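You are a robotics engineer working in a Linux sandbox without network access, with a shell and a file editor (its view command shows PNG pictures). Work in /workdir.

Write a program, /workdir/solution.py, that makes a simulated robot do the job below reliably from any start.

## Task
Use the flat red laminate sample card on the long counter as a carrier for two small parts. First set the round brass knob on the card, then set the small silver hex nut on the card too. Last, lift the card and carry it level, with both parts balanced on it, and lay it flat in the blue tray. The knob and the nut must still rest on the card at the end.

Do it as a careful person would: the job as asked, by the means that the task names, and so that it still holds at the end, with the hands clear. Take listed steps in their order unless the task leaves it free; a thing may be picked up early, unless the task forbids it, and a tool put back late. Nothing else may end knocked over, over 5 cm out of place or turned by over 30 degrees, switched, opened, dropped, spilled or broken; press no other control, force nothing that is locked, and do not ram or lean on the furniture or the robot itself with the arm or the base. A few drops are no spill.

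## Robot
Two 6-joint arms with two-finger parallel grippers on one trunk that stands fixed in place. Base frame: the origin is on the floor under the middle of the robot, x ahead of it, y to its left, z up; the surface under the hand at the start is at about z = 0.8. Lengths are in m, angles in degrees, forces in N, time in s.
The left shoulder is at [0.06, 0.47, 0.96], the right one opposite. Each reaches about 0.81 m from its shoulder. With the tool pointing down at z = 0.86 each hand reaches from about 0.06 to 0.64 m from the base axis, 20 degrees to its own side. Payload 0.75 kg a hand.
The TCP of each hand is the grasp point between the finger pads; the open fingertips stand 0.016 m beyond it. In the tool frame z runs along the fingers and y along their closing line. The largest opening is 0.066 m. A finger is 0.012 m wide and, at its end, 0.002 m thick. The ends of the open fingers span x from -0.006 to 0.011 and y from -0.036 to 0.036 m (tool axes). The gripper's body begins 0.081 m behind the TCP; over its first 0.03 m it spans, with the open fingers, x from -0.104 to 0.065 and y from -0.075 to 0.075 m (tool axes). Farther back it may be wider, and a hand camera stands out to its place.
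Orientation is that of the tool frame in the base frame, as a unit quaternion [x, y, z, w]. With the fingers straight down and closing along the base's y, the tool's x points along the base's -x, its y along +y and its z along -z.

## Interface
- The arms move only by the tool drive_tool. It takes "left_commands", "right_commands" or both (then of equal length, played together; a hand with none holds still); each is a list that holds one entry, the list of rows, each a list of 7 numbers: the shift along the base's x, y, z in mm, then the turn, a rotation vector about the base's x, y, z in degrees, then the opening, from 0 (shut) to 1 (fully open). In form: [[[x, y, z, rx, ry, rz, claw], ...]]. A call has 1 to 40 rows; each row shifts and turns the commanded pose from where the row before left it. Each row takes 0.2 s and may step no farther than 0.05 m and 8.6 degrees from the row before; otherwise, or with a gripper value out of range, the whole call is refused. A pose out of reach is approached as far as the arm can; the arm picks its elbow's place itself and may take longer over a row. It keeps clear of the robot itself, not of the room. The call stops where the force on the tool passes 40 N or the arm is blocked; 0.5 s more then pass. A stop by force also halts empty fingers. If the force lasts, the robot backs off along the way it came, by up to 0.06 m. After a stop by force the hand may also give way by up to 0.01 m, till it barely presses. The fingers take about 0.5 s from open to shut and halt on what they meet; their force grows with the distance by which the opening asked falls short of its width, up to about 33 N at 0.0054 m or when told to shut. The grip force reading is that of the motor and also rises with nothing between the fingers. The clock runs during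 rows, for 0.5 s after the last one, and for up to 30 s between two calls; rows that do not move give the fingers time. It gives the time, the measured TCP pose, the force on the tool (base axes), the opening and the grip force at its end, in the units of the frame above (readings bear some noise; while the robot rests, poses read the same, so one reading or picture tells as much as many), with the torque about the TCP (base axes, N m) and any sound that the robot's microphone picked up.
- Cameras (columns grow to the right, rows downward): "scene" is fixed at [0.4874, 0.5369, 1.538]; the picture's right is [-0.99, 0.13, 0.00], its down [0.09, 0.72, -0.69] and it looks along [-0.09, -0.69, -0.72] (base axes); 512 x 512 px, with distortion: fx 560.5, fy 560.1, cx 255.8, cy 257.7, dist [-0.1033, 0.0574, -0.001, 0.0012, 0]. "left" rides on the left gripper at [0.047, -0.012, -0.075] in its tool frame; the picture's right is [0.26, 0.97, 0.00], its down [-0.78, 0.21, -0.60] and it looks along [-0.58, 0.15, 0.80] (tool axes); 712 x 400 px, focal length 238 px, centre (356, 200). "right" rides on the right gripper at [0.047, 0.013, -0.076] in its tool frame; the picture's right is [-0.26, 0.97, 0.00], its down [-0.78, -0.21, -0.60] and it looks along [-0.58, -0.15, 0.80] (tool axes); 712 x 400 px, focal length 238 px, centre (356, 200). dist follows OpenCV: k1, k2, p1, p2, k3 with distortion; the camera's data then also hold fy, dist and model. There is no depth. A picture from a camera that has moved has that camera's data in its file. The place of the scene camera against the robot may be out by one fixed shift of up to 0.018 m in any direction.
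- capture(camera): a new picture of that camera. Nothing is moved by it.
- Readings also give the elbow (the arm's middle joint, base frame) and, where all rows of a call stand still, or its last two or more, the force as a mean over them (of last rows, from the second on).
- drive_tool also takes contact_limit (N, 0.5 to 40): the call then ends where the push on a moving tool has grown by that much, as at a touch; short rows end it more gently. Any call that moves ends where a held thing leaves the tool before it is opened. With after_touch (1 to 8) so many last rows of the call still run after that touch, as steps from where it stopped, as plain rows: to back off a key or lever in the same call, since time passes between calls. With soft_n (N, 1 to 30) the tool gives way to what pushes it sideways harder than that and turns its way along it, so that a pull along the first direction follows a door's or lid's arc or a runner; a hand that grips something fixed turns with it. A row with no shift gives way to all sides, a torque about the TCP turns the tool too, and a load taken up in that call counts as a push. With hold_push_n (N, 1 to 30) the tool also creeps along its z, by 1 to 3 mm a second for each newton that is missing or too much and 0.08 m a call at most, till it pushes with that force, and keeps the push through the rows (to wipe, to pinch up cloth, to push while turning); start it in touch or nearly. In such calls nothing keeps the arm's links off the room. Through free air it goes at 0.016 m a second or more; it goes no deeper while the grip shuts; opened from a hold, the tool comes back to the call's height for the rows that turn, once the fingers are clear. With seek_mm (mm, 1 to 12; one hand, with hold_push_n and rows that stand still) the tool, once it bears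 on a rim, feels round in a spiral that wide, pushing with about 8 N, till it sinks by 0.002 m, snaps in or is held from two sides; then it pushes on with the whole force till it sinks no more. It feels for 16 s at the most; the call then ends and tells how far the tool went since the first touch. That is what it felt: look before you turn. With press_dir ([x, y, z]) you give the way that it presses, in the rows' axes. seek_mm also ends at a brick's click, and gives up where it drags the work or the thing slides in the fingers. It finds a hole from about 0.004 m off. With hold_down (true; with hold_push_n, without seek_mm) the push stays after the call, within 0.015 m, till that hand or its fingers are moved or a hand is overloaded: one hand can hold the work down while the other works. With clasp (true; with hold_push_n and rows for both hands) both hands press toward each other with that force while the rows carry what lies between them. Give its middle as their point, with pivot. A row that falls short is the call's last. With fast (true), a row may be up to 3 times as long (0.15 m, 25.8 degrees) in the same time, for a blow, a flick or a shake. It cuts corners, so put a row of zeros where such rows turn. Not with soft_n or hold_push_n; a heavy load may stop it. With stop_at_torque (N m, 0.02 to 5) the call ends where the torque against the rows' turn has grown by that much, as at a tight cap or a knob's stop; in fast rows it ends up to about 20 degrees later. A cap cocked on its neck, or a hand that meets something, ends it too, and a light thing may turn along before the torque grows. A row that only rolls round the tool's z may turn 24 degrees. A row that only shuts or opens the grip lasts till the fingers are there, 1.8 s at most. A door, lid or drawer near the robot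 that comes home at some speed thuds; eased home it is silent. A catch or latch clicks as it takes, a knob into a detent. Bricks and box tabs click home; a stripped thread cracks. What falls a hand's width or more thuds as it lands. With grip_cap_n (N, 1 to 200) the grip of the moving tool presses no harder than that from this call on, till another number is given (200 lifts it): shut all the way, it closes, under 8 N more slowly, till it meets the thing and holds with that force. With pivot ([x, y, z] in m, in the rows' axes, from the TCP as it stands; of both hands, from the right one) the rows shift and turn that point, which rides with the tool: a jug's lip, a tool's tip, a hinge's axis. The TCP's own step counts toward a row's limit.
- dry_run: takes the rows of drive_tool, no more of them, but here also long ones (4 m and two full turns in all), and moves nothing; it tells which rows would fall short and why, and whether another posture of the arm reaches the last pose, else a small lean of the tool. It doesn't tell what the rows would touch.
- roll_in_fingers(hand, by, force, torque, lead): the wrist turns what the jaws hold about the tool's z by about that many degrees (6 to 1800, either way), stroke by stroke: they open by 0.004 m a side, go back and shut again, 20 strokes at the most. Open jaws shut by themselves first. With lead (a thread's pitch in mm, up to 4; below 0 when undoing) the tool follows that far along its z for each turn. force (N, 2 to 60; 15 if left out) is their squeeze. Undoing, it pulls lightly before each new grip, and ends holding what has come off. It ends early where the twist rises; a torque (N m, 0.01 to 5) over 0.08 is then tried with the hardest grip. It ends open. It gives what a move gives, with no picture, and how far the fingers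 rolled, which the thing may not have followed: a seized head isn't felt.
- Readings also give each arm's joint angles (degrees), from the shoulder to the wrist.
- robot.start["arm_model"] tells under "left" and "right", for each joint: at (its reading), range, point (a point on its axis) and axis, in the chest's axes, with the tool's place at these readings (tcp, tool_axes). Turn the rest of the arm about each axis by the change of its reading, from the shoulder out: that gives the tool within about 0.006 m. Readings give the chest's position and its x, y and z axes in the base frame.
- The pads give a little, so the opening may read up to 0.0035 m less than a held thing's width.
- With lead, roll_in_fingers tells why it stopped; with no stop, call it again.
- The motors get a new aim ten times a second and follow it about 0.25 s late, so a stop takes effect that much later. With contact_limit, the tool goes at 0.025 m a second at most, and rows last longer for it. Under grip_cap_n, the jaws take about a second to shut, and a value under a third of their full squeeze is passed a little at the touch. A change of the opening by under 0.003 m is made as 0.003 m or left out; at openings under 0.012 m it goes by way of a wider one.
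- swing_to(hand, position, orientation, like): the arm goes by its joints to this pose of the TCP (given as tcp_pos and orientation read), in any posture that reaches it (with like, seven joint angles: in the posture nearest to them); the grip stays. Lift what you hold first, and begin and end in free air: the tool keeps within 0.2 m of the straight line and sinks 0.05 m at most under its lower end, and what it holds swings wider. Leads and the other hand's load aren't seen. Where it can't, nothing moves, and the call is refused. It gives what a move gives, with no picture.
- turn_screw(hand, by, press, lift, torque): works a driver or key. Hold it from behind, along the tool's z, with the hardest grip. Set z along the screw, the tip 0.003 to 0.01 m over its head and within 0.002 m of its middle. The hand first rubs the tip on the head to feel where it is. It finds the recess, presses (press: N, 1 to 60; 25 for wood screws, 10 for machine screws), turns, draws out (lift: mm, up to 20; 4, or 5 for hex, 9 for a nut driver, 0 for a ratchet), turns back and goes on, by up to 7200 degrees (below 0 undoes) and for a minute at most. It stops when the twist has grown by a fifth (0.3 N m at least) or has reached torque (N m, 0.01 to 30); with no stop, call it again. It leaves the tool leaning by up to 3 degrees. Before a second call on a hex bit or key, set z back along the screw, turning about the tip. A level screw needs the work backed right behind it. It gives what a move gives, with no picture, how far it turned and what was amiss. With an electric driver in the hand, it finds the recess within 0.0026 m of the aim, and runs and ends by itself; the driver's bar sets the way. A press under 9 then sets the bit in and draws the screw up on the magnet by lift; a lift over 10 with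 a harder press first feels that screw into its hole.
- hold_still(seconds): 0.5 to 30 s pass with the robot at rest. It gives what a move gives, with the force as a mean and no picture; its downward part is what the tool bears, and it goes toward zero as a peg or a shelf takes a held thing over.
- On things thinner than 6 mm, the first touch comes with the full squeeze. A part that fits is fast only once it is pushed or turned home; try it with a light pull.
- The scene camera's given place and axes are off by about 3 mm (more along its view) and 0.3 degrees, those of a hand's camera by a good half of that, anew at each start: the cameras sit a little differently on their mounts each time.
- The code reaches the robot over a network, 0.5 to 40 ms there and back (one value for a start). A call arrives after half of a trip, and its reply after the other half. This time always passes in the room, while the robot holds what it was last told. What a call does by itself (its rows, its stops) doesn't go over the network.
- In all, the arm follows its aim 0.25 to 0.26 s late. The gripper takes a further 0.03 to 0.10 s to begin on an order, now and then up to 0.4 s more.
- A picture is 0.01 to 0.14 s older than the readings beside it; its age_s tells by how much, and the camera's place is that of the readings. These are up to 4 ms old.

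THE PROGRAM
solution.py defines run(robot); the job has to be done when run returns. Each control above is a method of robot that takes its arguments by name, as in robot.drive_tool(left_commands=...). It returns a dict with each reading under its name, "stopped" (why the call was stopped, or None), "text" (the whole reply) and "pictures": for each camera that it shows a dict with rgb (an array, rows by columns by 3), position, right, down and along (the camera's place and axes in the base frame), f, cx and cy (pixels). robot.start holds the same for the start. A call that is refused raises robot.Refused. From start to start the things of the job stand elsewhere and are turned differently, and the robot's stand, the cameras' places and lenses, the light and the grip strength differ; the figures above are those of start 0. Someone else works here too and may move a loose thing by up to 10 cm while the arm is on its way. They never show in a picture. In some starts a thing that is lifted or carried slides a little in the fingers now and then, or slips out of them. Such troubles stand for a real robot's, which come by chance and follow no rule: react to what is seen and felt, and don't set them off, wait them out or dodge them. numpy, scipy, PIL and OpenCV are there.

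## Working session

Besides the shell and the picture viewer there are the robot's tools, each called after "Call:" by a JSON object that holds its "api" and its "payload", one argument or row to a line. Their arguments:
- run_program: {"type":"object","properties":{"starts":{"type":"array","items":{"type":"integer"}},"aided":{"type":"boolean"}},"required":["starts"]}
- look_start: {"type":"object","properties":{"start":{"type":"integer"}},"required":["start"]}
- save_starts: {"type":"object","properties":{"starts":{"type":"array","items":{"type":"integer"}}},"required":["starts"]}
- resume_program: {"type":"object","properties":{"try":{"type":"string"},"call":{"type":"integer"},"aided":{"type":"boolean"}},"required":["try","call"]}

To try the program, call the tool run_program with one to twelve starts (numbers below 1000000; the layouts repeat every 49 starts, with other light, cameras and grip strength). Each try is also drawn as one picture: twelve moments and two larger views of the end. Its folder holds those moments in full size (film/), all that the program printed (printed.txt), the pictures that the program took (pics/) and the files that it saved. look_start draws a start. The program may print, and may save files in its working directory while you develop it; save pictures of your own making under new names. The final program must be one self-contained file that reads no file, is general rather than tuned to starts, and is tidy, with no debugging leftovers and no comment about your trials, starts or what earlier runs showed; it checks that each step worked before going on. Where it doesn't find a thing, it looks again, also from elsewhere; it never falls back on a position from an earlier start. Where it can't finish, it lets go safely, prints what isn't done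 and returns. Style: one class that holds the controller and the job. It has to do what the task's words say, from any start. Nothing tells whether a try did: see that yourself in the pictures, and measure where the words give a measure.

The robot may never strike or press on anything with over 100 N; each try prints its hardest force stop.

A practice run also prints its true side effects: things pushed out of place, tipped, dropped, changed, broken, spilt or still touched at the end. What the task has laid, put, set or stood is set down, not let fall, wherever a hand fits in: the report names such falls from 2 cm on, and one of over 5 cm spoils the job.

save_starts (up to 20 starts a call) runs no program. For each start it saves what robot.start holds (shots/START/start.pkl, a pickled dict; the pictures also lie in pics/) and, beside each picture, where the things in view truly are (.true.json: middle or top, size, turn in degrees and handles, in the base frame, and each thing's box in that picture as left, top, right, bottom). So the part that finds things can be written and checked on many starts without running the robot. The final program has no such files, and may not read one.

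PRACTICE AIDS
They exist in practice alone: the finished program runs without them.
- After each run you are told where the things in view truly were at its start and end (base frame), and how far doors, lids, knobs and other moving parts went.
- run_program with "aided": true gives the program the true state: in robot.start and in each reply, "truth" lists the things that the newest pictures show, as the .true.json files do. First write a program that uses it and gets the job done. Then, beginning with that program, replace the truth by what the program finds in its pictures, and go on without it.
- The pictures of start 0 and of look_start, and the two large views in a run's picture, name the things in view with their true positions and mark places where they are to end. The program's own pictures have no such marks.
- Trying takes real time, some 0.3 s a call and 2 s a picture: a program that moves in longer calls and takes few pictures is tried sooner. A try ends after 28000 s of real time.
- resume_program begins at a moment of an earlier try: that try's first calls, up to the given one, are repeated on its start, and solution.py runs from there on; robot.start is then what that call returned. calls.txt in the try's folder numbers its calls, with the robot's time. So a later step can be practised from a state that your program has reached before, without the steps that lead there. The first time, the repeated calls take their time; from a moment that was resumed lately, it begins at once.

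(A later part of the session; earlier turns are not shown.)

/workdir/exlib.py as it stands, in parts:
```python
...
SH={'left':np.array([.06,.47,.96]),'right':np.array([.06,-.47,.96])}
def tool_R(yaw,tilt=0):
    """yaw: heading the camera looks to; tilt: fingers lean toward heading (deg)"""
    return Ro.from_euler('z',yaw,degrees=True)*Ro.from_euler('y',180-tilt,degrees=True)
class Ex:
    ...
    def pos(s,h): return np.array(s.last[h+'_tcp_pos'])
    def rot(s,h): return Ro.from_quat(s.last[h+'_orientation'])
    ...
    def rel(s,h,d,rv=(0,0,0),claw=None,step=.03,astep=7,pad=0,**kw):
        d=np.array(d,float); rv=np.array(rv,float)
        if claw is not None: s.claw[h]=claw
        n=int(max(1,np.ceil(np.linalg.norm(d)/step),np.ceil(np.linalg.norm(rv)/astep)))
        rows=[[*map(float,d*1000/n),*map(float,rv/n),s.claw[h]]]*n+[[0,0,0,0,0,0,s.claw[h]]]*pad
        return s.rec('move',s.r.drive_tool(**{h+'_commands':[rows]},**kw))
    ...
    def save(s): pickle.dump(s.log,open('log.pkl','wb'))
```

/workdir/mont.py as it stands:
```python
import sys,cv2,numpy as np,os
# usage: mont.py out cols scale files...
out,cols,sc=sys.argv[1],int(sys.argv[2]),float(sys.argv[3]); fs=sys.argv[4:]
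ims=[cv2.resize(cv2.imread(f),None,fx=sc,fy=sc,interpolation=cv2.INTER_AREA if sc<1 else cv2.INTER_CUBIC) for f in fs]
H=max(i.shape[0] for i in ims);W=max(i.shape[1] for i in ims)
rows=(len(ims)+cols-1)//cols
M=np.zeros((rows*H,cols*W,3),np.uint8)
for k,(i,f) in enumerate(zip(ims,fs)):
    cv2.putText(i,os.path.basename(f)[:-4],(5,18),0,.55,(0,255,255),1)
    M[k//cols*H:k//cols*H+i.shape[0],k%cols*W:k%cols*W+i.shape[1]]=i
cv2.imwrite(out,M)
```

View /workdir/m.jpg

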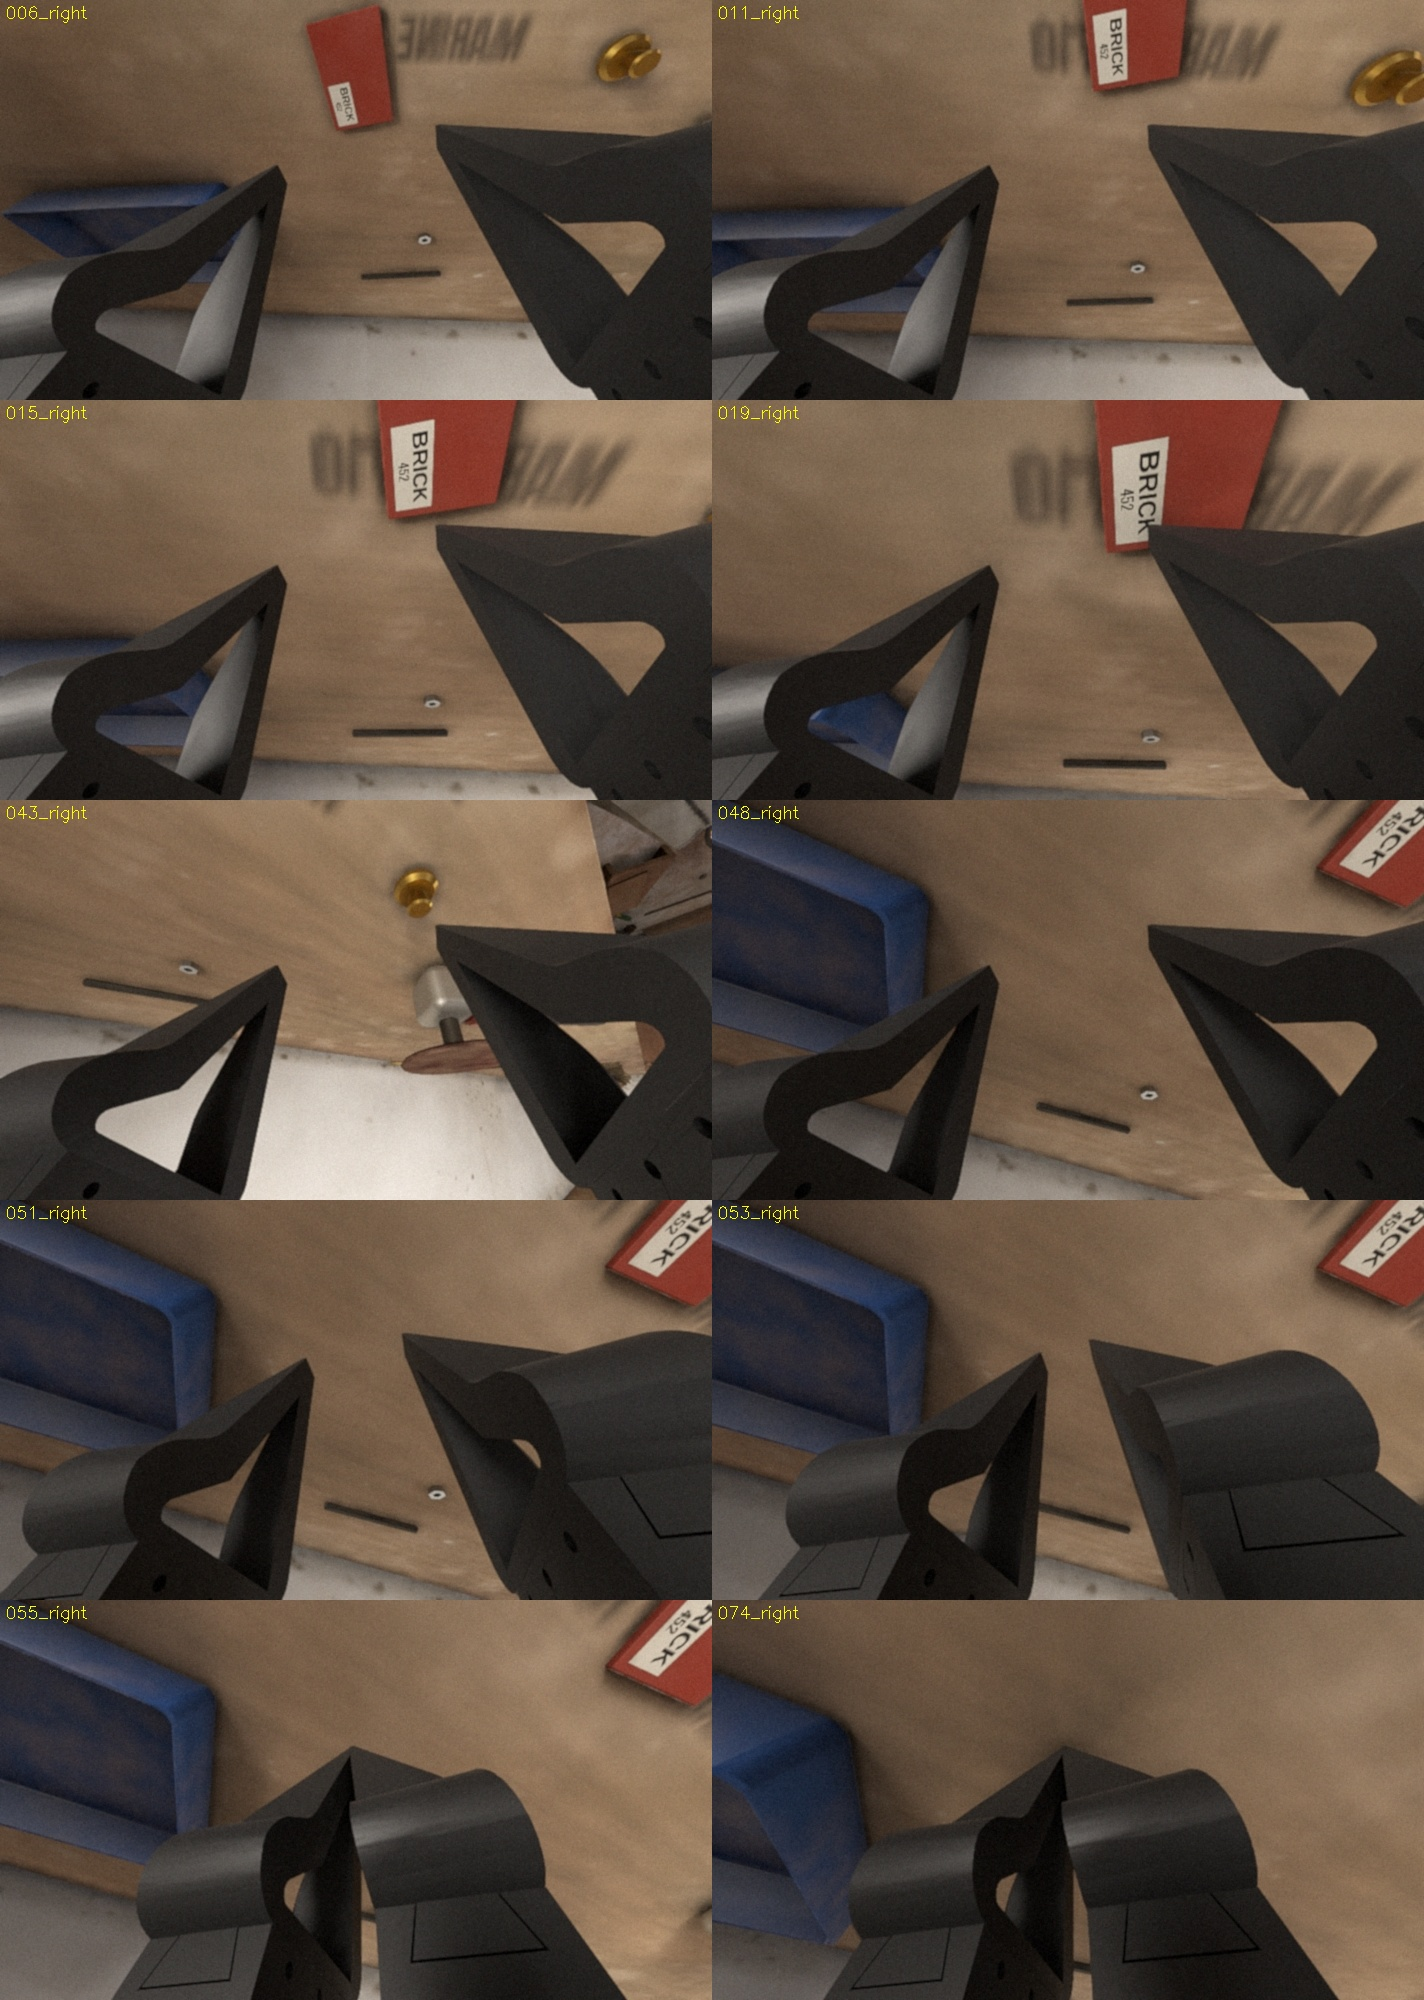

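```bash
cd /workdir; python3 -c "
import cv2,numpy as np
d='runs/004_start0/pics/'
def z(f,x,y,w,h,k): return cv2.resize(cv2.imread(f)[y:y+h,x:x+w],None,fx=k,fy=k,interpolation=cv2.INTER_NEAREST)
a=z(d+'006_right.png',280,0,140,140,5); b=z(d+'006_right.png',580,15,100,100,7)
c=z(d+'043_right.png',380,50,100,100,7); e=z(d+'048_right.png',400,260,70,70,10)
cv2.imwrite('m.png',np.vstack([np.hstack([a,b]),np.hstack([c,e])]))
"
```

```text
(no output)
```

View /workdir/m.png

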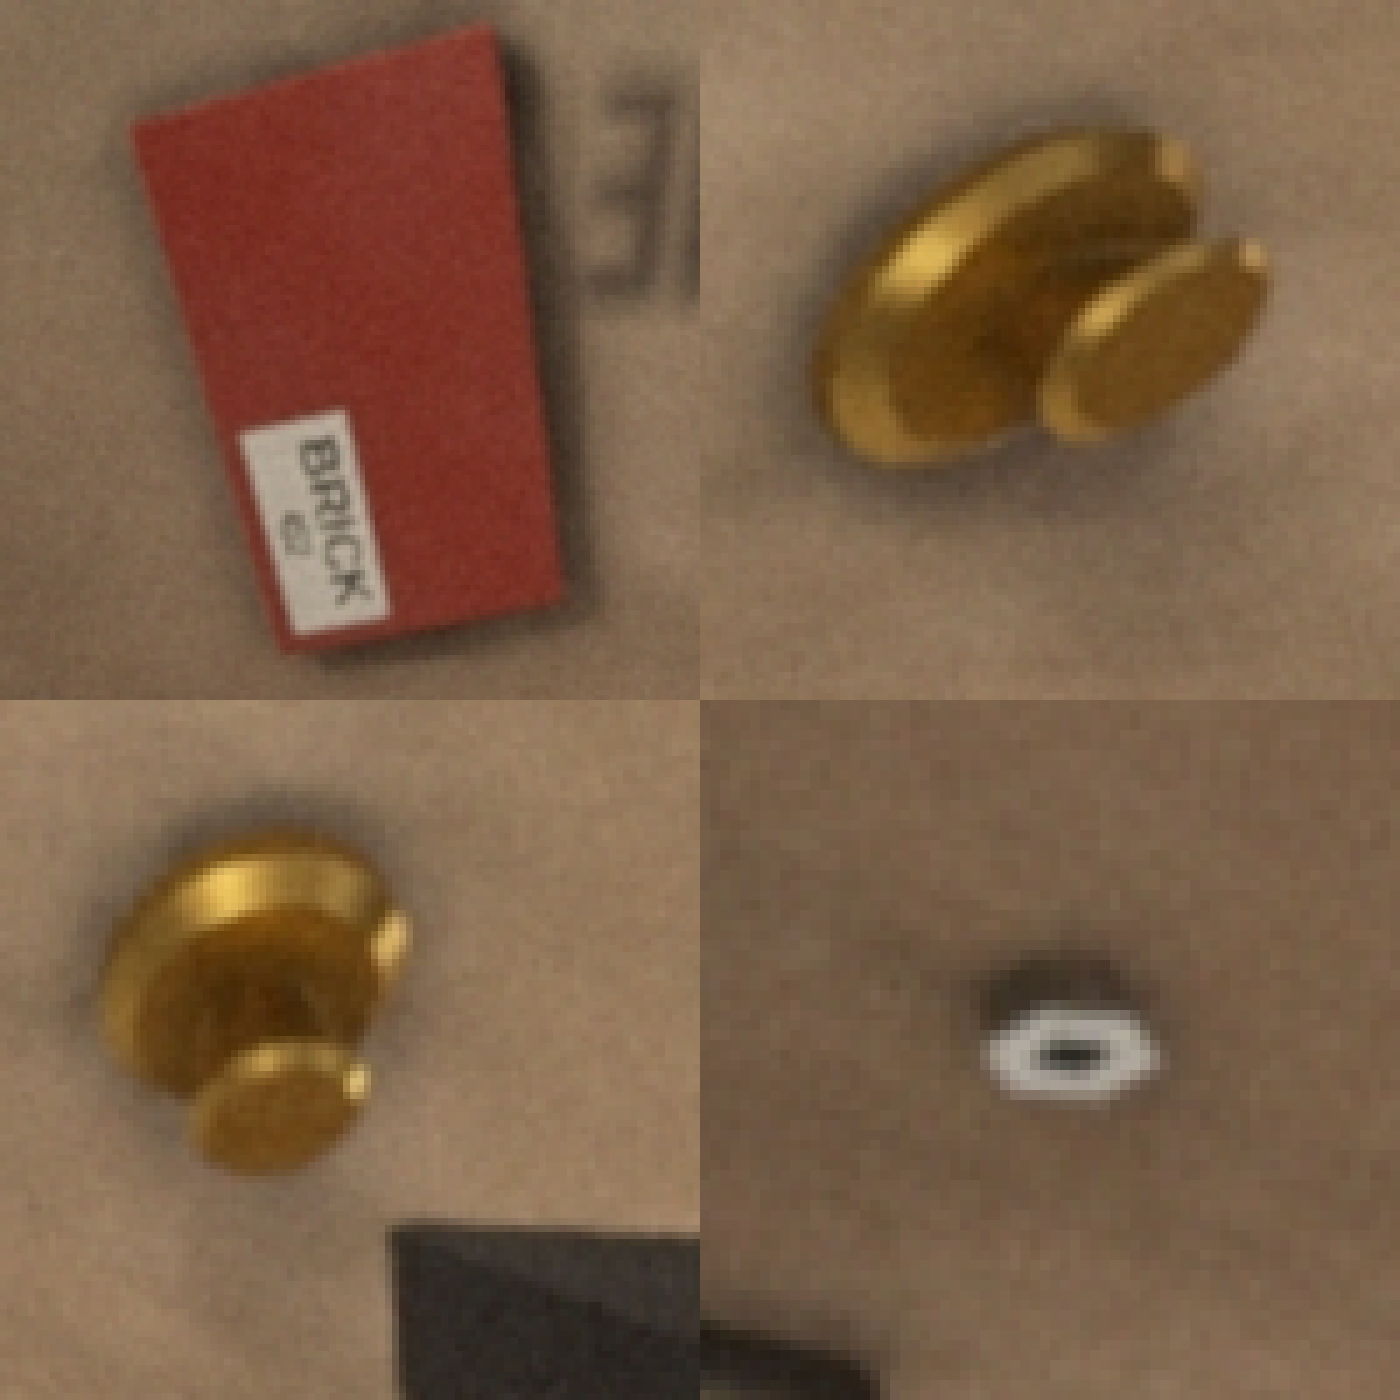

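```bash
cd /workdir; cat > kin.py <<'E'
class Kin:
    def __init__(s,m,chest):
        idx=[i for i,a in enumerate(m['axis']) if np.linalg.norm(a)>.5]; s.idx=idx
        s.ax=np.array(m['axis'])[idx]; s.ax/=np.linalg.norm(s.ax,axis=1)[:,None]
        s.pt=np.array(m['point'])[idx]+chest; s.q0=np.radians(m['at'])[idx]
        s.lim=np.radians(m['range'])[idx]; s.p0=np.array(m['tcp'])+chest
        s.R0=Ro.from_matrix(np.array(m['tool_axes']).T).as_matrix()
    def fk(s,q):
        R=np.eye(3);t=np.zeros(3);A=[];P=[]
        for a,p,d in zip(s.ax,s.pt,q-s.q0):
            A.append(R@a);P.append(R@p+t)
            r=cv2.Rodrigues(a*d)[0]; t=t+R@(p-r@p); R=R@r
        p=R@s.p0+t;A=np.array(A);P=np.array(P)
        return p,R@s.R0,np.vstack([np.cross(A,p-P).T,A.T])
    def ik(s,p,R,q):
        q=np.array(q,float)
        for i in range(60):
            a,B,J=s.fk(q); e=np.r_[p-a,cv2.Rodrigues(R@B.T)[0].ravel()]
            if np.abs(e).max()<2e-5: return q
            dq=np.linalg.solve(J.T@J+1e-5*np.eye(6),J.T@e)
            q=np.clip(q+dq*min(1,.3/np.abs(dq).max()),s.lim[:,0],s.lim[:,1])
        return None
E
cat > t.py <<'E'
exec(open('exlib.py').read()); exec(open('kin.py').read())
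st=pickle.load(open('shots/0/start.pkl','rb'))
K=Kin(st['arm_model']['right'],np.array(st['chest position']))
log=pickle.load(open('runs/004_start0/log.pkl','rb'))
for tag,r in log[::4]:
    if tag!='move': continue
    q=np.radians(r['right_joint angles'])[K.idx]
    p,R,J=K.fk(q); Rr=Ro.from_quat(r['right_orientation'])
    print((p-r['right_tcp_pos'])*1000,(Ro.from_matrix(R)*Rr.inv()).as_rotvec(degrees=True).round(2))
for s in range(6):
    st=pickle.load(open(f'shots/{s}/start.pkl','rb'));m=st['arm_model']['left']
    P=np.array(m['point']);print(st['left_tcp_pos'],st['right_tcp_pos'],P[1],np.linalg.norm(P[3]-P[1]),np.linalg.norm(P[5]-P[3]),np.linalg.norm(np.array(m['tcp'])-P[5]),st['chest position'])
E
python3 t.py
```

```text
[ 0.2863 -0.3202 -0.0674] [-0.13 -0.01 -0.05]
[ 0.0608 -0.0593  0.5967] [-0.04 -0.06  0.04]
[-0.2619 -0.1198  0.0345] [-0.12  0.05  0.12]
[-0.1763 -0.2799 -0.7827] [-0.02  0.16  0.02]
[ 0.3301  0.0418 -0.2056] [0.02 0.04 0.02]
[ 0.2503 -0.4037 -0.5165] [-0.05  0.11  0.02]
[-0.274   0.4661  0.3258] [ 0.08 -0.   -0.09]
[-0.0808  0.1656  0.5117] [ 0.08 -0.    0.02]
[ 0.2617  0.0219 -0.0049] [ 0.02  0.03 -0.06]
[-0.2151  0.0092 -0.565 ] [-0.07  0.12 -0.01]
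[-0.1231 -0.1749 -0.3824] [-0.14  0.12  0.06]
[ 0.1349 -0.5715 -0.8719] [-0.19  0.15 -0.07]
[ 0.2244 -0.165  -0.2474] [-0.04  0.05  0.02]
[ 0.1743 -0.0223 -0.2088] [-0.07  0.05  0.02]
[-0.2003 -0.189  -0.408 ] [-0.05  0.08  0.01]
[0.1995 0.2891 0.8744] [0.02 0.   0.01]
[-0.4091  0.0438 -0.6776] [-0.17  0.18  0.  ]
[-0.3982 -0.0113 -0.5536] [0.01 0.08 0.02]
[0.3955, 0.1344, 0.9761] [0.3283, -0.1313, 1.0424] [0.06 0.47 0.  ] 0.3058346939115966 0.30003968070906883 0.19982104493771422 [0.0001, -0.0, 0.9601]
[0.3302, 0.1273, 1.0159] [0.3134, -0.1639, 1.0528] [0.06 0.47 0.  ] 0.30588452069367617 0.29990218405340097 0.19981621555819742 [0.0, -0.0, 0.9602]
[0.3401, 0.0975, 0.9988] [0.3625, -0.2089, 1.0283] [0.06 0.47 0.  ] 0.305889669652311 0.29996341443582747 0.19972135589365497 [0.0002, 0.0, 0.9599]
[0.2896, 0.0229, 1.0588] [0.4264, -0.3798, 1.0773] [0.06 0.47 0.  ] 0.3058823957013545 0.30002736541855646 0.19972385936587544 [-0.0, 0.0001, 0.96]
[0.3418, 0.0937, 1.0313] [0.3548, -0.2211, 1.0765] [0.06 0.47 0.  ] 0.3058040712613225 0.30006222687969236 0.1997193530932844 [-0.0, 0.0001, 0.9598]
[0.2831, 0.0644, 1.0628] [0.359, -0.2138, 1.043] [0.06 0.47 0.  ] 0.3058143881507212 0.3000184827639791 0.19981413863888609 [-0.0, -0.0001, 0.96]
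```

```bash
cd /workdir; cat > ex2lib.py <<'E'
class Ex2(Ex):
    def __init__(s,robot):
        super().__init__(robot)
        s.K={h:Kin(robot.start['arm_model'][h],np.array(robot.start['chest position'])) for h in SH}
        s.cmd={h:(s.pos(h),s.rot(h)) for h in SH}
    def q(s,h): return np.radians(s.last[h+'_joint angles'])[s.K[h].idx]
    def rec(s,tag,r):
        if isinstance(r.get('truth'),list):
            for t in r['truth']: s.truth[t['name']]=t
        return super().rec(tag,r)
    def cap(s,c,tag=''):
        r=super().cap(c,tag)
        for t in r.get('truth',[]): s.truth[t['name']]=t
        s.log[-1][1]['_truth']=dict(s.truth)
        return r
    def to(s,h,p,R,claw=None,pad=1,**kw):
        p0,R0=s.cmd[h]
        r=s.rel(h,np.array(p)-p0,(R*R0.inv()).as_rotvec(degrees=True),claw=claw,pad=pad,**kw)
        s.cmd[h]=(np.array(p,float),R); r['_cmd']=(h,np.array(p,float),R.as_quat())
        if r['stopped']: print('STOP',r['text'])
        return r
    def ok(s,h,p,R):
        K=s.K[h]; q=K.ik(np.array(p),R.as_matrix(),K.q0)
        return q is not None and q[2]>np.radians(28)
    def c(s,n): return np.array(s.truth[n]['centre'])
    def rad(s,h,p): d=p-SH[h]; return np.degrees(np.arctan2(d[1],d[0]))
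    def park(s,h):
        sg=1 if h=='left' else -1
        p,R=s.cmd[h]
        if p[2]<.97: s.to(h,[p[0]-.05,p[1]+sg*.05,.98],R)
        s.to(h,[.14,sg*.2,1.04],tool_R(-sg*60))
E
cat > e2.py <<'E'
def run(robot):
    e=Ex2(robot); rng=np.random.default_rng(1)
    e.park('left');e.park('right'); e.cap('scene','parked')
    for h in SH:
        n=0
        for k in range(200):
            c=e.c('laminate sample')
            yaw=e.rad(h,c)+rng.uniform(-50,50); tilt=rng.uniform(-5,35); R=tool_R(yaw,tilt)
            p=c-R.apply([rng.uniform(0,.025),rng.uniform(-.02,.02),rng.uniform(.09,.13)])
            if not e.ok(h,p,R): continue
            if n==0: e.to(h,p+[0,0,.05],R)
            e.to(h,p,R); e.cap(h,'card'); n+=1
            if n==7: break
        for name in('cabinet knob','hex nut'):
            c=e.c(name); yaw=e.rad(h,c)
            for tilt in range(0,45,5):
                R=tool_R(yaw,tilt)
                if e.ok(h,c+[0,0,.02],R) and e.ok(h,c-R.apply([0,0,.09]),R): break
            else: continue
            e.to(h,e.cmd[h][0]*[1,1,0]+[0,0,.92],e.cmd[h][1])
            e.to(h,c-R.apply([0,0,.09])+[0,0,.03],R); e.cap(h,name)
            c=e.c(name)
            e.to(h,c-R.apply([0,0,.05]),R); e.cap(h,name)
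            for z in (.03,.02,.015,.010,.005,0):
                r=e.to(h,[c[0],c[1],.812+z],R); print(h,name,tilt,z,e.pos(h),r[h+'_ft_force'])
            e.cap(h,name+' touch')
            e.to(h,c-R.apply([0,0,.09])+[0,0,.03],R)
        e.park(h)
    e.save()
E
cat exlib.py kin.py ex2lib.py e2.py > solution.py
```

```text
(no output)
```

Call:
{"api": "run_program", "payload": {
  "starts": [1,4,10,22],
  "aided": true
}}

```text
start 1: the program ran to its end; ended at 75 s after 76 calls; force stops 0; side effects: none; picture: runs/005_start1/film.png
truly, at the start (base frame, m): cabinet knob middle [0.386, 0.177, 0.813], turned 17.0 degrees; laminate sample middle [0.494, -0.005, 0.803], turned -6.0 degrees; hex nut middle [0.603, 0.077, 0.803], turned 160.0 degrees; parts tray middle [0.485, -0.318, 0.82], turned -102.0 degrees; disc sander switch middle [0.376, 0.43, 0.871], slid to -0.0 (shut 0.0, open 0.012); disc sander middle [0.373, 0.436, 0.856], turned -58.0 degrees; masonry bit middle [0.67, 0.099, 0.805], turned -82.0 degrees
truly, at the end (base frame, m): cabinet knob middle [0.382, 0.11, 0.813], turned 21.0 degrees; laminate sample middle [0.494, -0.005, 0.803], turned -6.0 degrees; hex nut middle [0.603, 0.077, 0.803], turned 160.0 degrees; parts tray middle [0.485, -0.318, 0.82], turned -102.0 degrees; disc sander switch middle [0.376, 0.43, 0.871], slid to -0.0 (shut 0.0, open 0.012); disc sander middle [0.373, 0.436, 0.856], turned -58.0 degrees
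truly, parts that move: disc sander switch slides from 0 (shut) to 12 (open) mm: -0 at the start, -0 to -0 on the way, -0 at the end
left cabinet knob 0 0.03 [0.3843 0.1785 0.8507] [2.5, -3.3, 5.4]
left cabinet knob 0 0.02 [0.3847 0.1782 0.8403] [1.9, -1.7, 5.3]
left cabinet knob 0 0.015 [0.385  0.178  0.8358] [2.4, -1.6, 5.6]
left cabinet knob 0 0.01 [0.385  0.1781 0.8307] [2.8, -2.2, 6.1]
left cabinet knob 0 0.005 [0.3846 0.1782 0.8254] [3.3, -1.8, 5.7]
left cabinet knob 0 0 [0.3843 0.1786 0.8202] [3.6, -1.5, 5.3]
left hex nut 25 0.03 [0.6001 0.0783 0.8407] [-27.3, 19.7, -0.2]
left hex nut 25 0.02 [0.6016 0.0773 0.8353] [0.2, -1.4, 4.4]
left hex nut 25 0.015 [0.6014 0.0777 0.8305] [4.9, -4.3, 4.5]
left hex nut 25 0.01 [0.6015 0.0775 0.8248] [0.7, 0.0, 5.1]
left hex nut 25 0.005 [0.6013 0.078  0.821 ] [5.9, -3.4, 5.1]
left hex nut 25 0 [0.6015 0.0777 0.8154] [5.2, -3.5, 6.8]
right cabinet knob 20 0.03 [0.3802 0.1079 0.8391] [-18.2, -32.8, -0.5]
right cabinet knob 20 0.02 [0.3811 0.1092 0.8309] [6.8, 11.8, 4.6]
right cabinet knob 20 0.015 [0.3809 0.1091 0.8273] [5.8, 11.9, 3.9]
right cabinet knob 20 0.01 [0.3809 0.1092 0.8222] [5.4, 9.4, 6.3]
right cabinet knob 20 0.005 [0.3812 0.1094 0.822 ] [13.3, 23.9, 12.6]
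right cabinet knob 20 0 [0.3814 0.1098 0.8224] [11.1, 20.2, 17.5]

start 4: the program ran to its end; ended at 87 s after 89 calls; force stops 0; side effects: none; picture: runs/005_start4/film.png
truly, at the start (base frame, m): cabinet knob middle [0.316, 0.08, 0.813], turned 88.0 degrees; laminate sample middle [0.305, -0.011, 0.803], turned 35.0 degrees; hex nut middle [0.481, 0.005, 0.803], turned -132.0 degrees; parts tray middle [0.529, -0.315, 0.82], turned -86.0 degrees; disc sander switch middle [0.376, 0.38, 0.871], slid to -0.0 (shut 0.0, open 0.012); disc sander middle [0.373, 0.386, 0.856], turned -58.0 degrees; masonry bit middle [0.67, 0.049, 0.805], turned -82.0 degrees
truly, at the end (base frame, m): cabinet knob middle [0.316, 0.08, 0.813], turned 88.0 degrees; laminate sample middle [0.305, -0.011, 0.803], turned 35.0 degrees; hex nut middle [0.481, 0.005, 0.803], turned -132.0 degrees; parts tray middle [0.529, -0.315, 0.82], turned -86.0 degrees; disc sander switch middle [0.376, 0.38, 0.871], slid to -0.0 (shut 0.0, open 0.012); disc sander middle [0.373, 0.386, 0.856], turned -58.0 degrees
truly, parts that move: disc sander switch slides from 0 (shut) to 12 (open) mm: -0 at the start, -0 to -0 on the way, -0 at the end
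left cabinet knob 0 0.03 [0.314  0.0808 0.8521] [1.9, -2.8, 4.9]
left cabinet knob 0 0.02 [0.3144 0.0801 0.842 ] [1.9, -4.6, 5.8]
left cabinet knob 0 0.015 [0.3145 0.0798 0.8366] [1.6, -2.9, 6.2]
left cabinet knob 0 0.01 [0.3143 0.0806 0.8316] [2.6, -4.0, 5.5]
left cabinet knob 0 0.005 [0.3144 0.0804 0.8258] [2.7, -4.2, 5.1]
left cabinet knob 0 0 [0.3147 0.0805 0.8215] [2.2, -3.4, 5.7]
left hex nut 10 0.03 [0.4784 0.0071 0.8433] [-26.0, 28.3, -1.2]
left hex nut 10 0.02 [0.4802 0.0053 0.8401] [5.2, -5.5, 5.7]
left hex nut 10 0.015 [0.4803 0.0054 0.8351] [4.3, -5.5, 6.2]
left hex nut 10 0.01 [0.4793 0.0062 0.8268] [3.6, -4.8, 4.6]
left hex nut 10 0.005 [0.4797 0.006  0.8245] [4.3, -6.2, 5.1]
left hex nut 10 0 [0.4798 0.0061 0.8207] [6.7, -8.0, 9.7]
right cabinet knob 5 0.03 [0.3134 0.0748 0.8422] [-9.3, -20.5, 1.4]
right cabinet knob 5 0.02 [0.3143 0.0772 0.8341] [2.7, 4.2, 5.4]
right cabinet knob 5 0.015 [0.314  0.0765 0.8278] [-5.0, -11.0, 3.1]
right cabinet knob 5 0.01 [0.3145 0.077  0.824 ] [2.7, 5.1, 4.4]
right cabinet knob 5 0.005 [0.3142 0.0768 0.8204] [-7.9, -16.9, 5.5]
right cabinet knob 5 0 [0.3144 0.0773 0.8202] [5.3, 9.2, 14.5]
right hex nut 15 0.03 [0.4774 0.0015 0.8394] [-19.1, -21.4, -0.3]
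right hex nut 15 0.02 [0.4786 0.0028 0.833 ] [-1.1, -0.1, 4.0]
right hex nut 15 0.015 [0.4786 0.0027 0.8282] [0.3, 0.7, 4.1]
right hex nut 15 0.01 [0.4782 0.0022 0.8235] [2.1, 3.2, 5.4]
right hex nut 15 0.005 [0.4785 0.0027 0.8223] [4.4, 4.7, 10.6]
right hex nut 15 0 [0.4787 0.003  0.8222] [9.6, 9.3, 16.3]

start 10: the program ran to its end; ended at 87 s after 89 calls; force stops 0; side effects: none; picture: runs/005_start10/film.png
truly, at the start (base frame, m): cabinet knob middle [0.347, 0.023, 0.813], turned 54.0 degrees; laminate sample middle [0.334, -0.079, 0.803], turned 28.0 degrees; hex nut middle [0.546, 0.003, 0.803], turned -76.0 degrees; parts tray middle [0.514, -0.244, 0.82], turned 74.0 degrees; masonry bit middle [0.67, 0.099, 0.805], turned -82.0 degrees; disc sander middle [0.373, 0.436, 0.856], turned -58.0 degrees
truly, at the end (base frame, m): cabinet knob middle [0.347, 0.023, 0.813], turned 54.0 degrees; laminate sample middle [0.334, -0.079, 0.803], turned 28.0 degrees; hex nut middle [0.546, 0.003, 0.803], turned -76.0 degrees; parts tray middle [0.514, -0.244, 0.82], turned 74.0 degrees; disc sander switch middle [0.376, 0.43, 0.871], slid to -0.0 (shut 0.0, open 0.012); disc sander middle [0.373, 0.436, 0.856], turned -58.0 degrees
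truly, parts that move: disc sander switch slides from 0 (shut) to 12 (open) mm: -0 at the start, -0 to -0 on the way, -0 at the end
left cabinet knob 0 0.03 [0.3462 0.0232 0.8509] [1.3, -1.8, 5.4]
left cabinet knob 0 0.02 [0.3458 0.0234 0.8416] [0.1, -2.5, 6.2]
left cabinet knob 0 0.015 [0.3461 0.0229 0.8363] [1.0, -2.1, 4.1]
left cabinet knob 0 0.01 [0.3463 0.0232 0.8315] [1.4, -2.0, 4.8]
left cabinet knob 0 0.005 [0.3461 0.0233 0.8258] [0.2, -2.2, 5.9]
left cabinet knob 0 0 [0.3461 0.0237 0.8209] [1.4, -2.7, 4.8]
left hex nut 25 0.03 [0.5436 0.0049 0.844 ] [-22.8, 21.5, 0.4]
left hex nut 25 0.02 [0.5442 0.0041 0.8373] [-5.0, 5.0, 4.1]
left hex nut 25 0.015 [0.5446 0.0041 0.8333] [2.8, -2.9, 6.3]
left hex nut 25 0.01 [0.5444 0.0039 0.8277] [2.0, -1.0, 4.9]
left hex nut 25 0.005 [0.5449 0.0037 0.8242] [3.2, -2.9, 8.1]
left hex nut 25 0 [0.5451 0.0034 0.8241] [1.0, -1.0, 12.8]
right cabinet knob 0 0.03 [0.3462 0.0199 0.8475] [1.8, 4.9, 6.2]
right cabinet knob 0 0.02 [0.3466 0.0203 0.8368] [2.5, 5.2, 5.1]
right cabinet knob 0 0.015 [0.3468 0.0204 0.8314] [3.0, 5.2, 5.0]
right cabinet knob 0 0.01 [0.347  0.0206 0.8265] [2.9, 4.6, 5.2]
right cabinet knob 0 0.005 [0.3465 0.0199 0.8205] [2.3, 4.0, 6.0]
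right cabinet knob 0 0 [0.3465 0.0201 0.8164] [3.4, 3.8, 5.1]
right hex nut 25 0.03 [ 0.5423 -0.0022  0.8384] [-26.3, -24.2, -0.5]
right hex nut 25 0.02 [ 0.5443 -0.0006  0.8341] [5.0, 3.4, 4.9]
right hex nut 25 0.015 [ 0.5447 -0.0007  0.8294] [4.6, 4.3, 6.4]
right hex nut 25 0.01 [ 0.5439 -0.001   0.8212] [0.3, -0.5, 5.2]
right hex nut 25 0.005 [ 0.544  -0.0015  0.82  ] [-8.7, -7.9, 8.1]
right hex nut 25 0 [ 0.5449 -0.0006  0.8202] [7.0, 7.4, 12.9]

start 22: the program ran to its end; ended at 88 s after 89 calls; force stops 0; side effects: none; picture: runs/005_start22/film.png
truly, at the start (base frame, m): cabinet knob middle [0.357, 0.134, 0.813], turned 66.0 degrees; laminate sample middle [0.362, -0.025, 0.803], turned 86.0 degrees; hex nut middle [0.568, 0.015, 0.803], turned 35.0 degrees; parts tray middle [0.426, -0.322, 0.82], turned 113.0 degrees; disc sander switch middle [0.376, 0.38, 0.871], slid to -0.0 (shut 0.0, open 0.012); disc sander middle [0.373, 0.386, 0.856], turned -58.0 degrees; masonry bit middle [0.67, 0.049, 0.805], turned -82.0 degrees
truly, at the end (base frame, m): cabinet knob middle [0.357, 0.134, 0.813], turned 66.0 degrees; laminate sample middle [0.362, -0.025, 0.803], turned 86.0 degrees; hex nut middle [0.568, 0.015, 0.803], turned 35.0 degrees; parts tray middle [0.426, -0.322, 0.82], turned 113.0 degrees; disc sander switch middle [0.376, 0.38, 0.871], slid to -0.0 (shut 0.0, open 0.012); disc sander middle [0.373, 0.386, 0.856], turned -58.0 degrees
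truly, parts that move: disc sander switch slides from 0 (shut) to 12 (open) mm: -0 at the start, -0 to -0 on the way, -0 at the end
left cabinet knob 0 0.03 [0.3568 0.135  0.8512] [2.8, -4.0, 6.3]
left cabinet knob 0 0.02 [0.3576 0.1345 0.8409] [2.0, -3.9, 5.5]
left cabinet knob 0 0.015 [0.358  0.1342 0.8356] [3.5, -3.4, 5.2]
left cabinet knob 0 0.01 [0.3573 0.1346 0.831 ] [3.1, -3.3, 6.2]
left cabinet knob 0 0.005 [0.3571 0.1347 0.8251] [2.4, -2.5, 5.7]
left cabinet knob 0 0 [0.3573 0.1348 0.8196] [3.2, -2.1, 5.8]
left hex nut 25 0.03 [0.565  0.0169 0.839 ] [-26.8, 24.1, 0.6]
left hex nut 25 0.02 [0.5653 0.0168 0.8291] [11.0, -8.0, 4.4]
left hex nut 25 0.015 [0.5658 0.0163 0.8282] [3.4, -2.6, 4.4]
left hex nut 25 0.01 [0.5658 0.0165 0.8227] [19.4, -15.5, 7.7]
left hex nut 25 0.005 [0.566  0.0163 0.8226] [18.2, -15.1, 12.6]
left hex nut 25 0 [0.5663 0.016  0.8226] [15.3, -12.1, 17.1]
right cabinet knob 25 0.03 [0.356  0.1315 0.8401] [-14.0, -27.9, 0.0]
right cabinet knob 25 0.02 [0.3565 0.1329 0.8346] [0.7, 1.8, 5.7]
right cabinet knob 25 0.015 [0.3561 0.1327 0.8291] [-1.2, -1.2, 4.4]
right cabinet knob 25 0.01 [0.3565 0.1329 0.8242] [0.1, 0.3, 5.1]
right cabinet knob 25 0.005 [0.3566 0.1332 0.8203] [0.7, 1.7, 5.8]
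right cabinet knob 25 0 [0.3567 0.1335 0.8162] [-0.6, -2.3, 9.2]
right hex nut 35 0.03 [0.5658 0.013  0.8395] [-22.6, -22.1, 1.8]
right hex nut 35 0.02 [0.5662 0.0132 0.832 ] [3.4, 2.3, 4.0]
right hex nut 35 0.015 [0.5658 0.0131 0.8264] [-5.8, -6.8, 4.6]
right hex nut 35 0.01 [0.566  0.0133 0.8217] [-7.4, -7.9, 4.9]
right hex nut 35 0.005 [0.5664 0.0137 0.8178] [1.3, 1.7, 5.0]
right hex nut 35 0 [0.5663 0.0133 0.8143] [6.4, 6.1, 8.8]
```

```bash
cd /workdir; cd runs/005_start22/pics; ls *.png; python3 /workdir/mont.py /workdir/m.jpg 3 1 $(ls *_left.png | tail -n +5 | head -10) $(ls *_right.png | tail -n 5)
```

```text
000_left.png
000_right.png
000_scene.png
004_scene.png
007_left.png
010_left.png
012_left.png
014_left.png
016_left.png
019_left.png
021_left.png
024_left.png
027_left.png
035_left.png
039_left.png
042_left.png
050_left.png
057_right.png
060_right.png
062_right.png
064_right.png
066_right.png
069_right.png
071_right.png
075_right.png
077_right.png
085_right.png
090_right.png
092_right.png
100_right.png
```

View /workdir/m.jpg

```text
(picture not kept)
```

```bash
cd /workdir; cat > vis0.py <<'E'
import numpy as np, cv2, pickle, glob
from scipy.optimize import least_squares
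from scipy.ndimage import map_coordinates
from scipy.spatial.transform import Rotation as Ro
np.set_printoptions(precision=1,suppress=True,linewidth=200)
def camR(p):
    return Ro.from_matrix(np.array([p['right'],p['down'],p['along']]).T).as_matrix()
def proj(p,R,c,X):
    Y=(X-c)@R
    return Y[:,:2]/Y[:,2:]*p['f']+[p['cx'],p['cy']]
BOX=np.array([[a,b,d] for a in(-1,1) for b in(-1,1) for d in (-1,1)])*[.0425,.0275,.003]
def redness(rgb):
    f=rgb.astype(np.float32); return (f[...,0]-f[...,1])/(f.sum(2)+15)
def fit_card(p,c0,yaw,tcp):
    """returns rotation err about tcp and translation so that true cam = corr(read cam)"""
    R=camR(p);c=p['position']; s=redness(p['rgb'])
    X=c0+Ro.from_euler('z',yaw,degrees=True).apply(BOX)
    def P(x):
        E=cv2.Rodrigues(x[:3])[0]
        return proj(p,E@R,tcp+E@(c-tcp)+x[3:6],X)
    m=(cv2.GaussianBlur(s,(0,0),1)>.27).astype(np.uint8)
    n,lab,st,cen=cv2.connectedComponentsWithStats(m)
    u=P(np.zeros(6)).mean(0)
    k=min([k for k in range(1,n) if st[k,4]>500],key=lambda k:np.linalg.norm(cen[k]-u))
    hull=cv2.convexHull(cv2.findNonZero((lab==k).astype(np.uint8)))
    hm=np.zeros_like(m);cv2.fillPoly(hm,[hull],1)
    pts=cv2.findContours(hm,0,1)[0][0][:,0].astype(float); pts=pts[pts[:,1]>1]
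    def sd(U,pts):
        H=U[cv2.convexHull(U.astype(np.float32),returnPoints=False).ravel()]
        d=np.roll(H,-1,0)-H; nrm=np.c_[d[:,1],-d[:,0]]/np.linalg.norm(d,axis=1)[:,None]
        D=np.einsum('pk,ek->pe',pts,nrm)-(H*nrm).sum(1)
        j=D.argmax(1); return D[np.arange(len(pts)),j],nrm[j]
    pr=np.array([1/.1]*3+[1/.02]*3)
    x=least_squares(lambda x:np.r_[sd(P(x),pts)[0],x*pr],np.zeros(6),x_scale=.01).x
    t=np.arange(-4,4.01,.25)
    for it in range(2):
        d,nr=sd(P(x),pts); base=pts-d[:,None]*nr
        S=base[:,None]+t[None,:,None]*nr[:,None]
        v=map_coordinates(s,[S[...,1],S[...,0]],order=1,mode='nearest')
        ins=v[:,4:10].mean(1);out=v[:,-6:].mean(1)
        fr=np.clip((v[:,8:25]-out[:,None])/(ins-out+1e-6)[:,None],-.2,1.2)
        off=-2+(fr.sum(1)-.5)*.25
        good=(ins-out>.6*np.percentile(ins-out,75))&(S[...,1].min(1)>0)
        e=(base+off[:,None]*nr)[good]
        r=least_squares(lambda x:np.r_[sd(P(x),e)[0],x*pr*.3],x,x_scale=.01,loss='soft_l1',f_scale=.3); x=r.x
    return x,np.median(np.abs(r.fun)),P(x)
if __name__=='__main__':
  for d in sorted(glob.glob('runs/005_*')):
    print(d)
    for tag,r in pickle.load(open(d+'/log.pkl','rb')):
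        if tag.endswith(' card'):
            h=tag.split()[1]; p=r['pictures'][h]; T=r['_truth']['laminate sample']; st=r['_state']
            x,res,U=fit_card(p,np.array(T['centre']),T['yaw'],np.array(st[h+'_tcp_pos']))
            Rt=Ro.from_quat(st[h+'_orientation'])
            print(h[0],np.array(st[h+'_joint angles'])[[0,1,3,4,5,6]].round(),'E',np.degrees(x[:3]),'Etool',Rt.inv().apply(np.degrees(x[:3])),'t',x[3:]*1000,'%.2f'%res)
E
python3 vis0.py
```

```text
runs/005_start1
l [50. 31. 82. -2. 33.  4.] E [-4.9 -5.2  4.1] Etool [-2.6 -7.2 -3.1] t [-15.9  14.6  15.4] 0.07
l [ 46.  38.  71.   8.  44. -14.] E [-1.6 -1.7  4.4] Etool [-2.5 -2.4 -3.7] t [-4.   3.7 17.6] 0.10
l [52. 54. 34. -8. 77. 30.] E [-14.   -0.5   0.3] Etool [12.1 -5.8 -3.8] t [-8.4 20.2  0.5] 0.09
l [50. 48. 45. -7. 74. 25.] E [-13.5  -0.2   1.4] Etool [11.4 -6.  -4.4] t [-7.3 19.2 -2.8] 0.15
l [ 50.  35.  73. -11.  46.  22.] E [-3.  -5.5  4. ] Etool [-2.2 -6.2 -3.3] t [-16.8   5.8   9.6] 0.08
l [46. 53. 32.  1. 80. -0.] E [-11.9  -0.1   0.8] Etool [ 7.6 -8.8 -2.8] t [-7.3 17.4  2.8] 0.11
l [ 53.  42.  66. -12.  51.  29.] E [-4.  -1.4  3.2] Etool [ 1.3 -3.2 -4.1] t [-9.2  9.5 10.9] 0.05Traceback (most recent call last):
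  File "/workdir/vis0.py", line 53, in <module>
    x,res,U=fit_card(p,np.array(T['centre']),T['yaw'],np.array(st[h+'_tcp_pos']))
            ~~~~~~~~^^^^^^^^^^^^^^^^^^^^^^^^^^^^^^^^^^^^^^^^^^^^^^^^^^^^^^^^^^^^^
  File "/workdir/vis0.py", line 24, in fit_card
    k=min([k for k in range(1,n) if st[k,4]>500],key=lambda k:np.linalg.norm(cen[k]-u))
ValueError: min() iterable argument is empty
```

```bash
cd /workdir; cat > t.py <<'E'
from vis0 import *
ims=[]
for d in ['runs/005_start1','runs/005_start22']:
  for tag,r in pickle.load(open(d+'/log.pkl','rb')):
    if tag.endswith(' card'):
        h=tag.split()[1]; p=r['pictures'][h]; T=r['_truth']['laminate sample']; st=r['_state']
        im=cv2.resize(p['rgb'][:200,256:456,::-1],None,fx=2,fy=2,interpolation=cv2.INTER_CUBIC)
        X=np.array(T['centre'])+Ro.from_euler('z',T['yaw'],degrees=True).apply(BOX)
        for u in proj(p,camR(p),p['position'],X): cv2.circle(im,tuple(((u-[256,0]+.25)*2).astype(int)),2,(255,255,0),-1)
        try:
            x,res,U=fit_card(p,np.array(T['centre']),T['yaw'],np.array(st[h+'_tcp_pos']))
            for u in U: cv2.circle(im,tuple(((u-[256,0]+.25)*2).astype(int)),2,(0,255,0),-1)
            print(np.degrees(x[:3]),x[3:]*1e3)
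        except Exception as e: print(e)
        ims.append(im)
cv2.imwrite('m.jpg',np.vstack([np.hstack(ims[i:i+5]) for i in range(0,20,5)]))
E
python3 t.py
```

```text
[-4.9 -5.2  4.1] [-15.9  14.6  15.4]
[-1.6 -1.7  4.4] [-4.   3.7 17.6]
[-14.   -0.5   0.3] [-8.4 20.2  0.5]
[-13.5  -0.2   1.4] [-7.3 19.2 -2.8]
[-3.  -5.5  4. ] [-16.8   5.8   9.6]
[-11.9  -0.1   0.8] [-7.3 17.4  2.8]
[-4.  -1.4  3.2] [-9.2  9.5 10.9]
min() iterable argument is empty
min() iterable argument is empty
min() iterable argument is empty
min() iterable argument is empty
min() iterable argument is empty
[-0.5  1.2  5.6] [-6.6  0.7 -1. ]
min() iterable argument is empty
[ 4.7 -2.3 -3.3] [13.3 -0.4  9.9]
[-2.1  5.  -6.3] [9.3 9.6 3.1]
[ 30.2 -16.   10.3] [-17.9 -54.5 -15.1]
[ 13.6 -10.7   0.6] [-17.2 -22.2  -7.7]
[ 45.  -22.2  18.6] [-30.8 -93.3 -24.3]
[ 33.3 -29.8   7. ] [-67.8 -62.1  -4.4]
[14.6 21.5 -6.8] [ 56.9 -26.4   4.3]
[ 11.5 -22.3   1. ] [-32.5 -13.1 -13.5]
[ 20.7 -23.   19.4] [-32.1 -46.8 -27.8]
[ 19.2 -24.4   1.3] [-49.  -32.8  -1.7]
[ 13.6 -17.9   1.3] [-31.4 -18.   -2.1]
[ 18.2 -21.1   5.9] [-33.1 -25.9  -9.5]
[ 17.3 -24.6   9.8] [-41.3 -30.8 -20.9]
[ 10.3 -15.    0.5] [-31.7 -14.6  -3.8]
```

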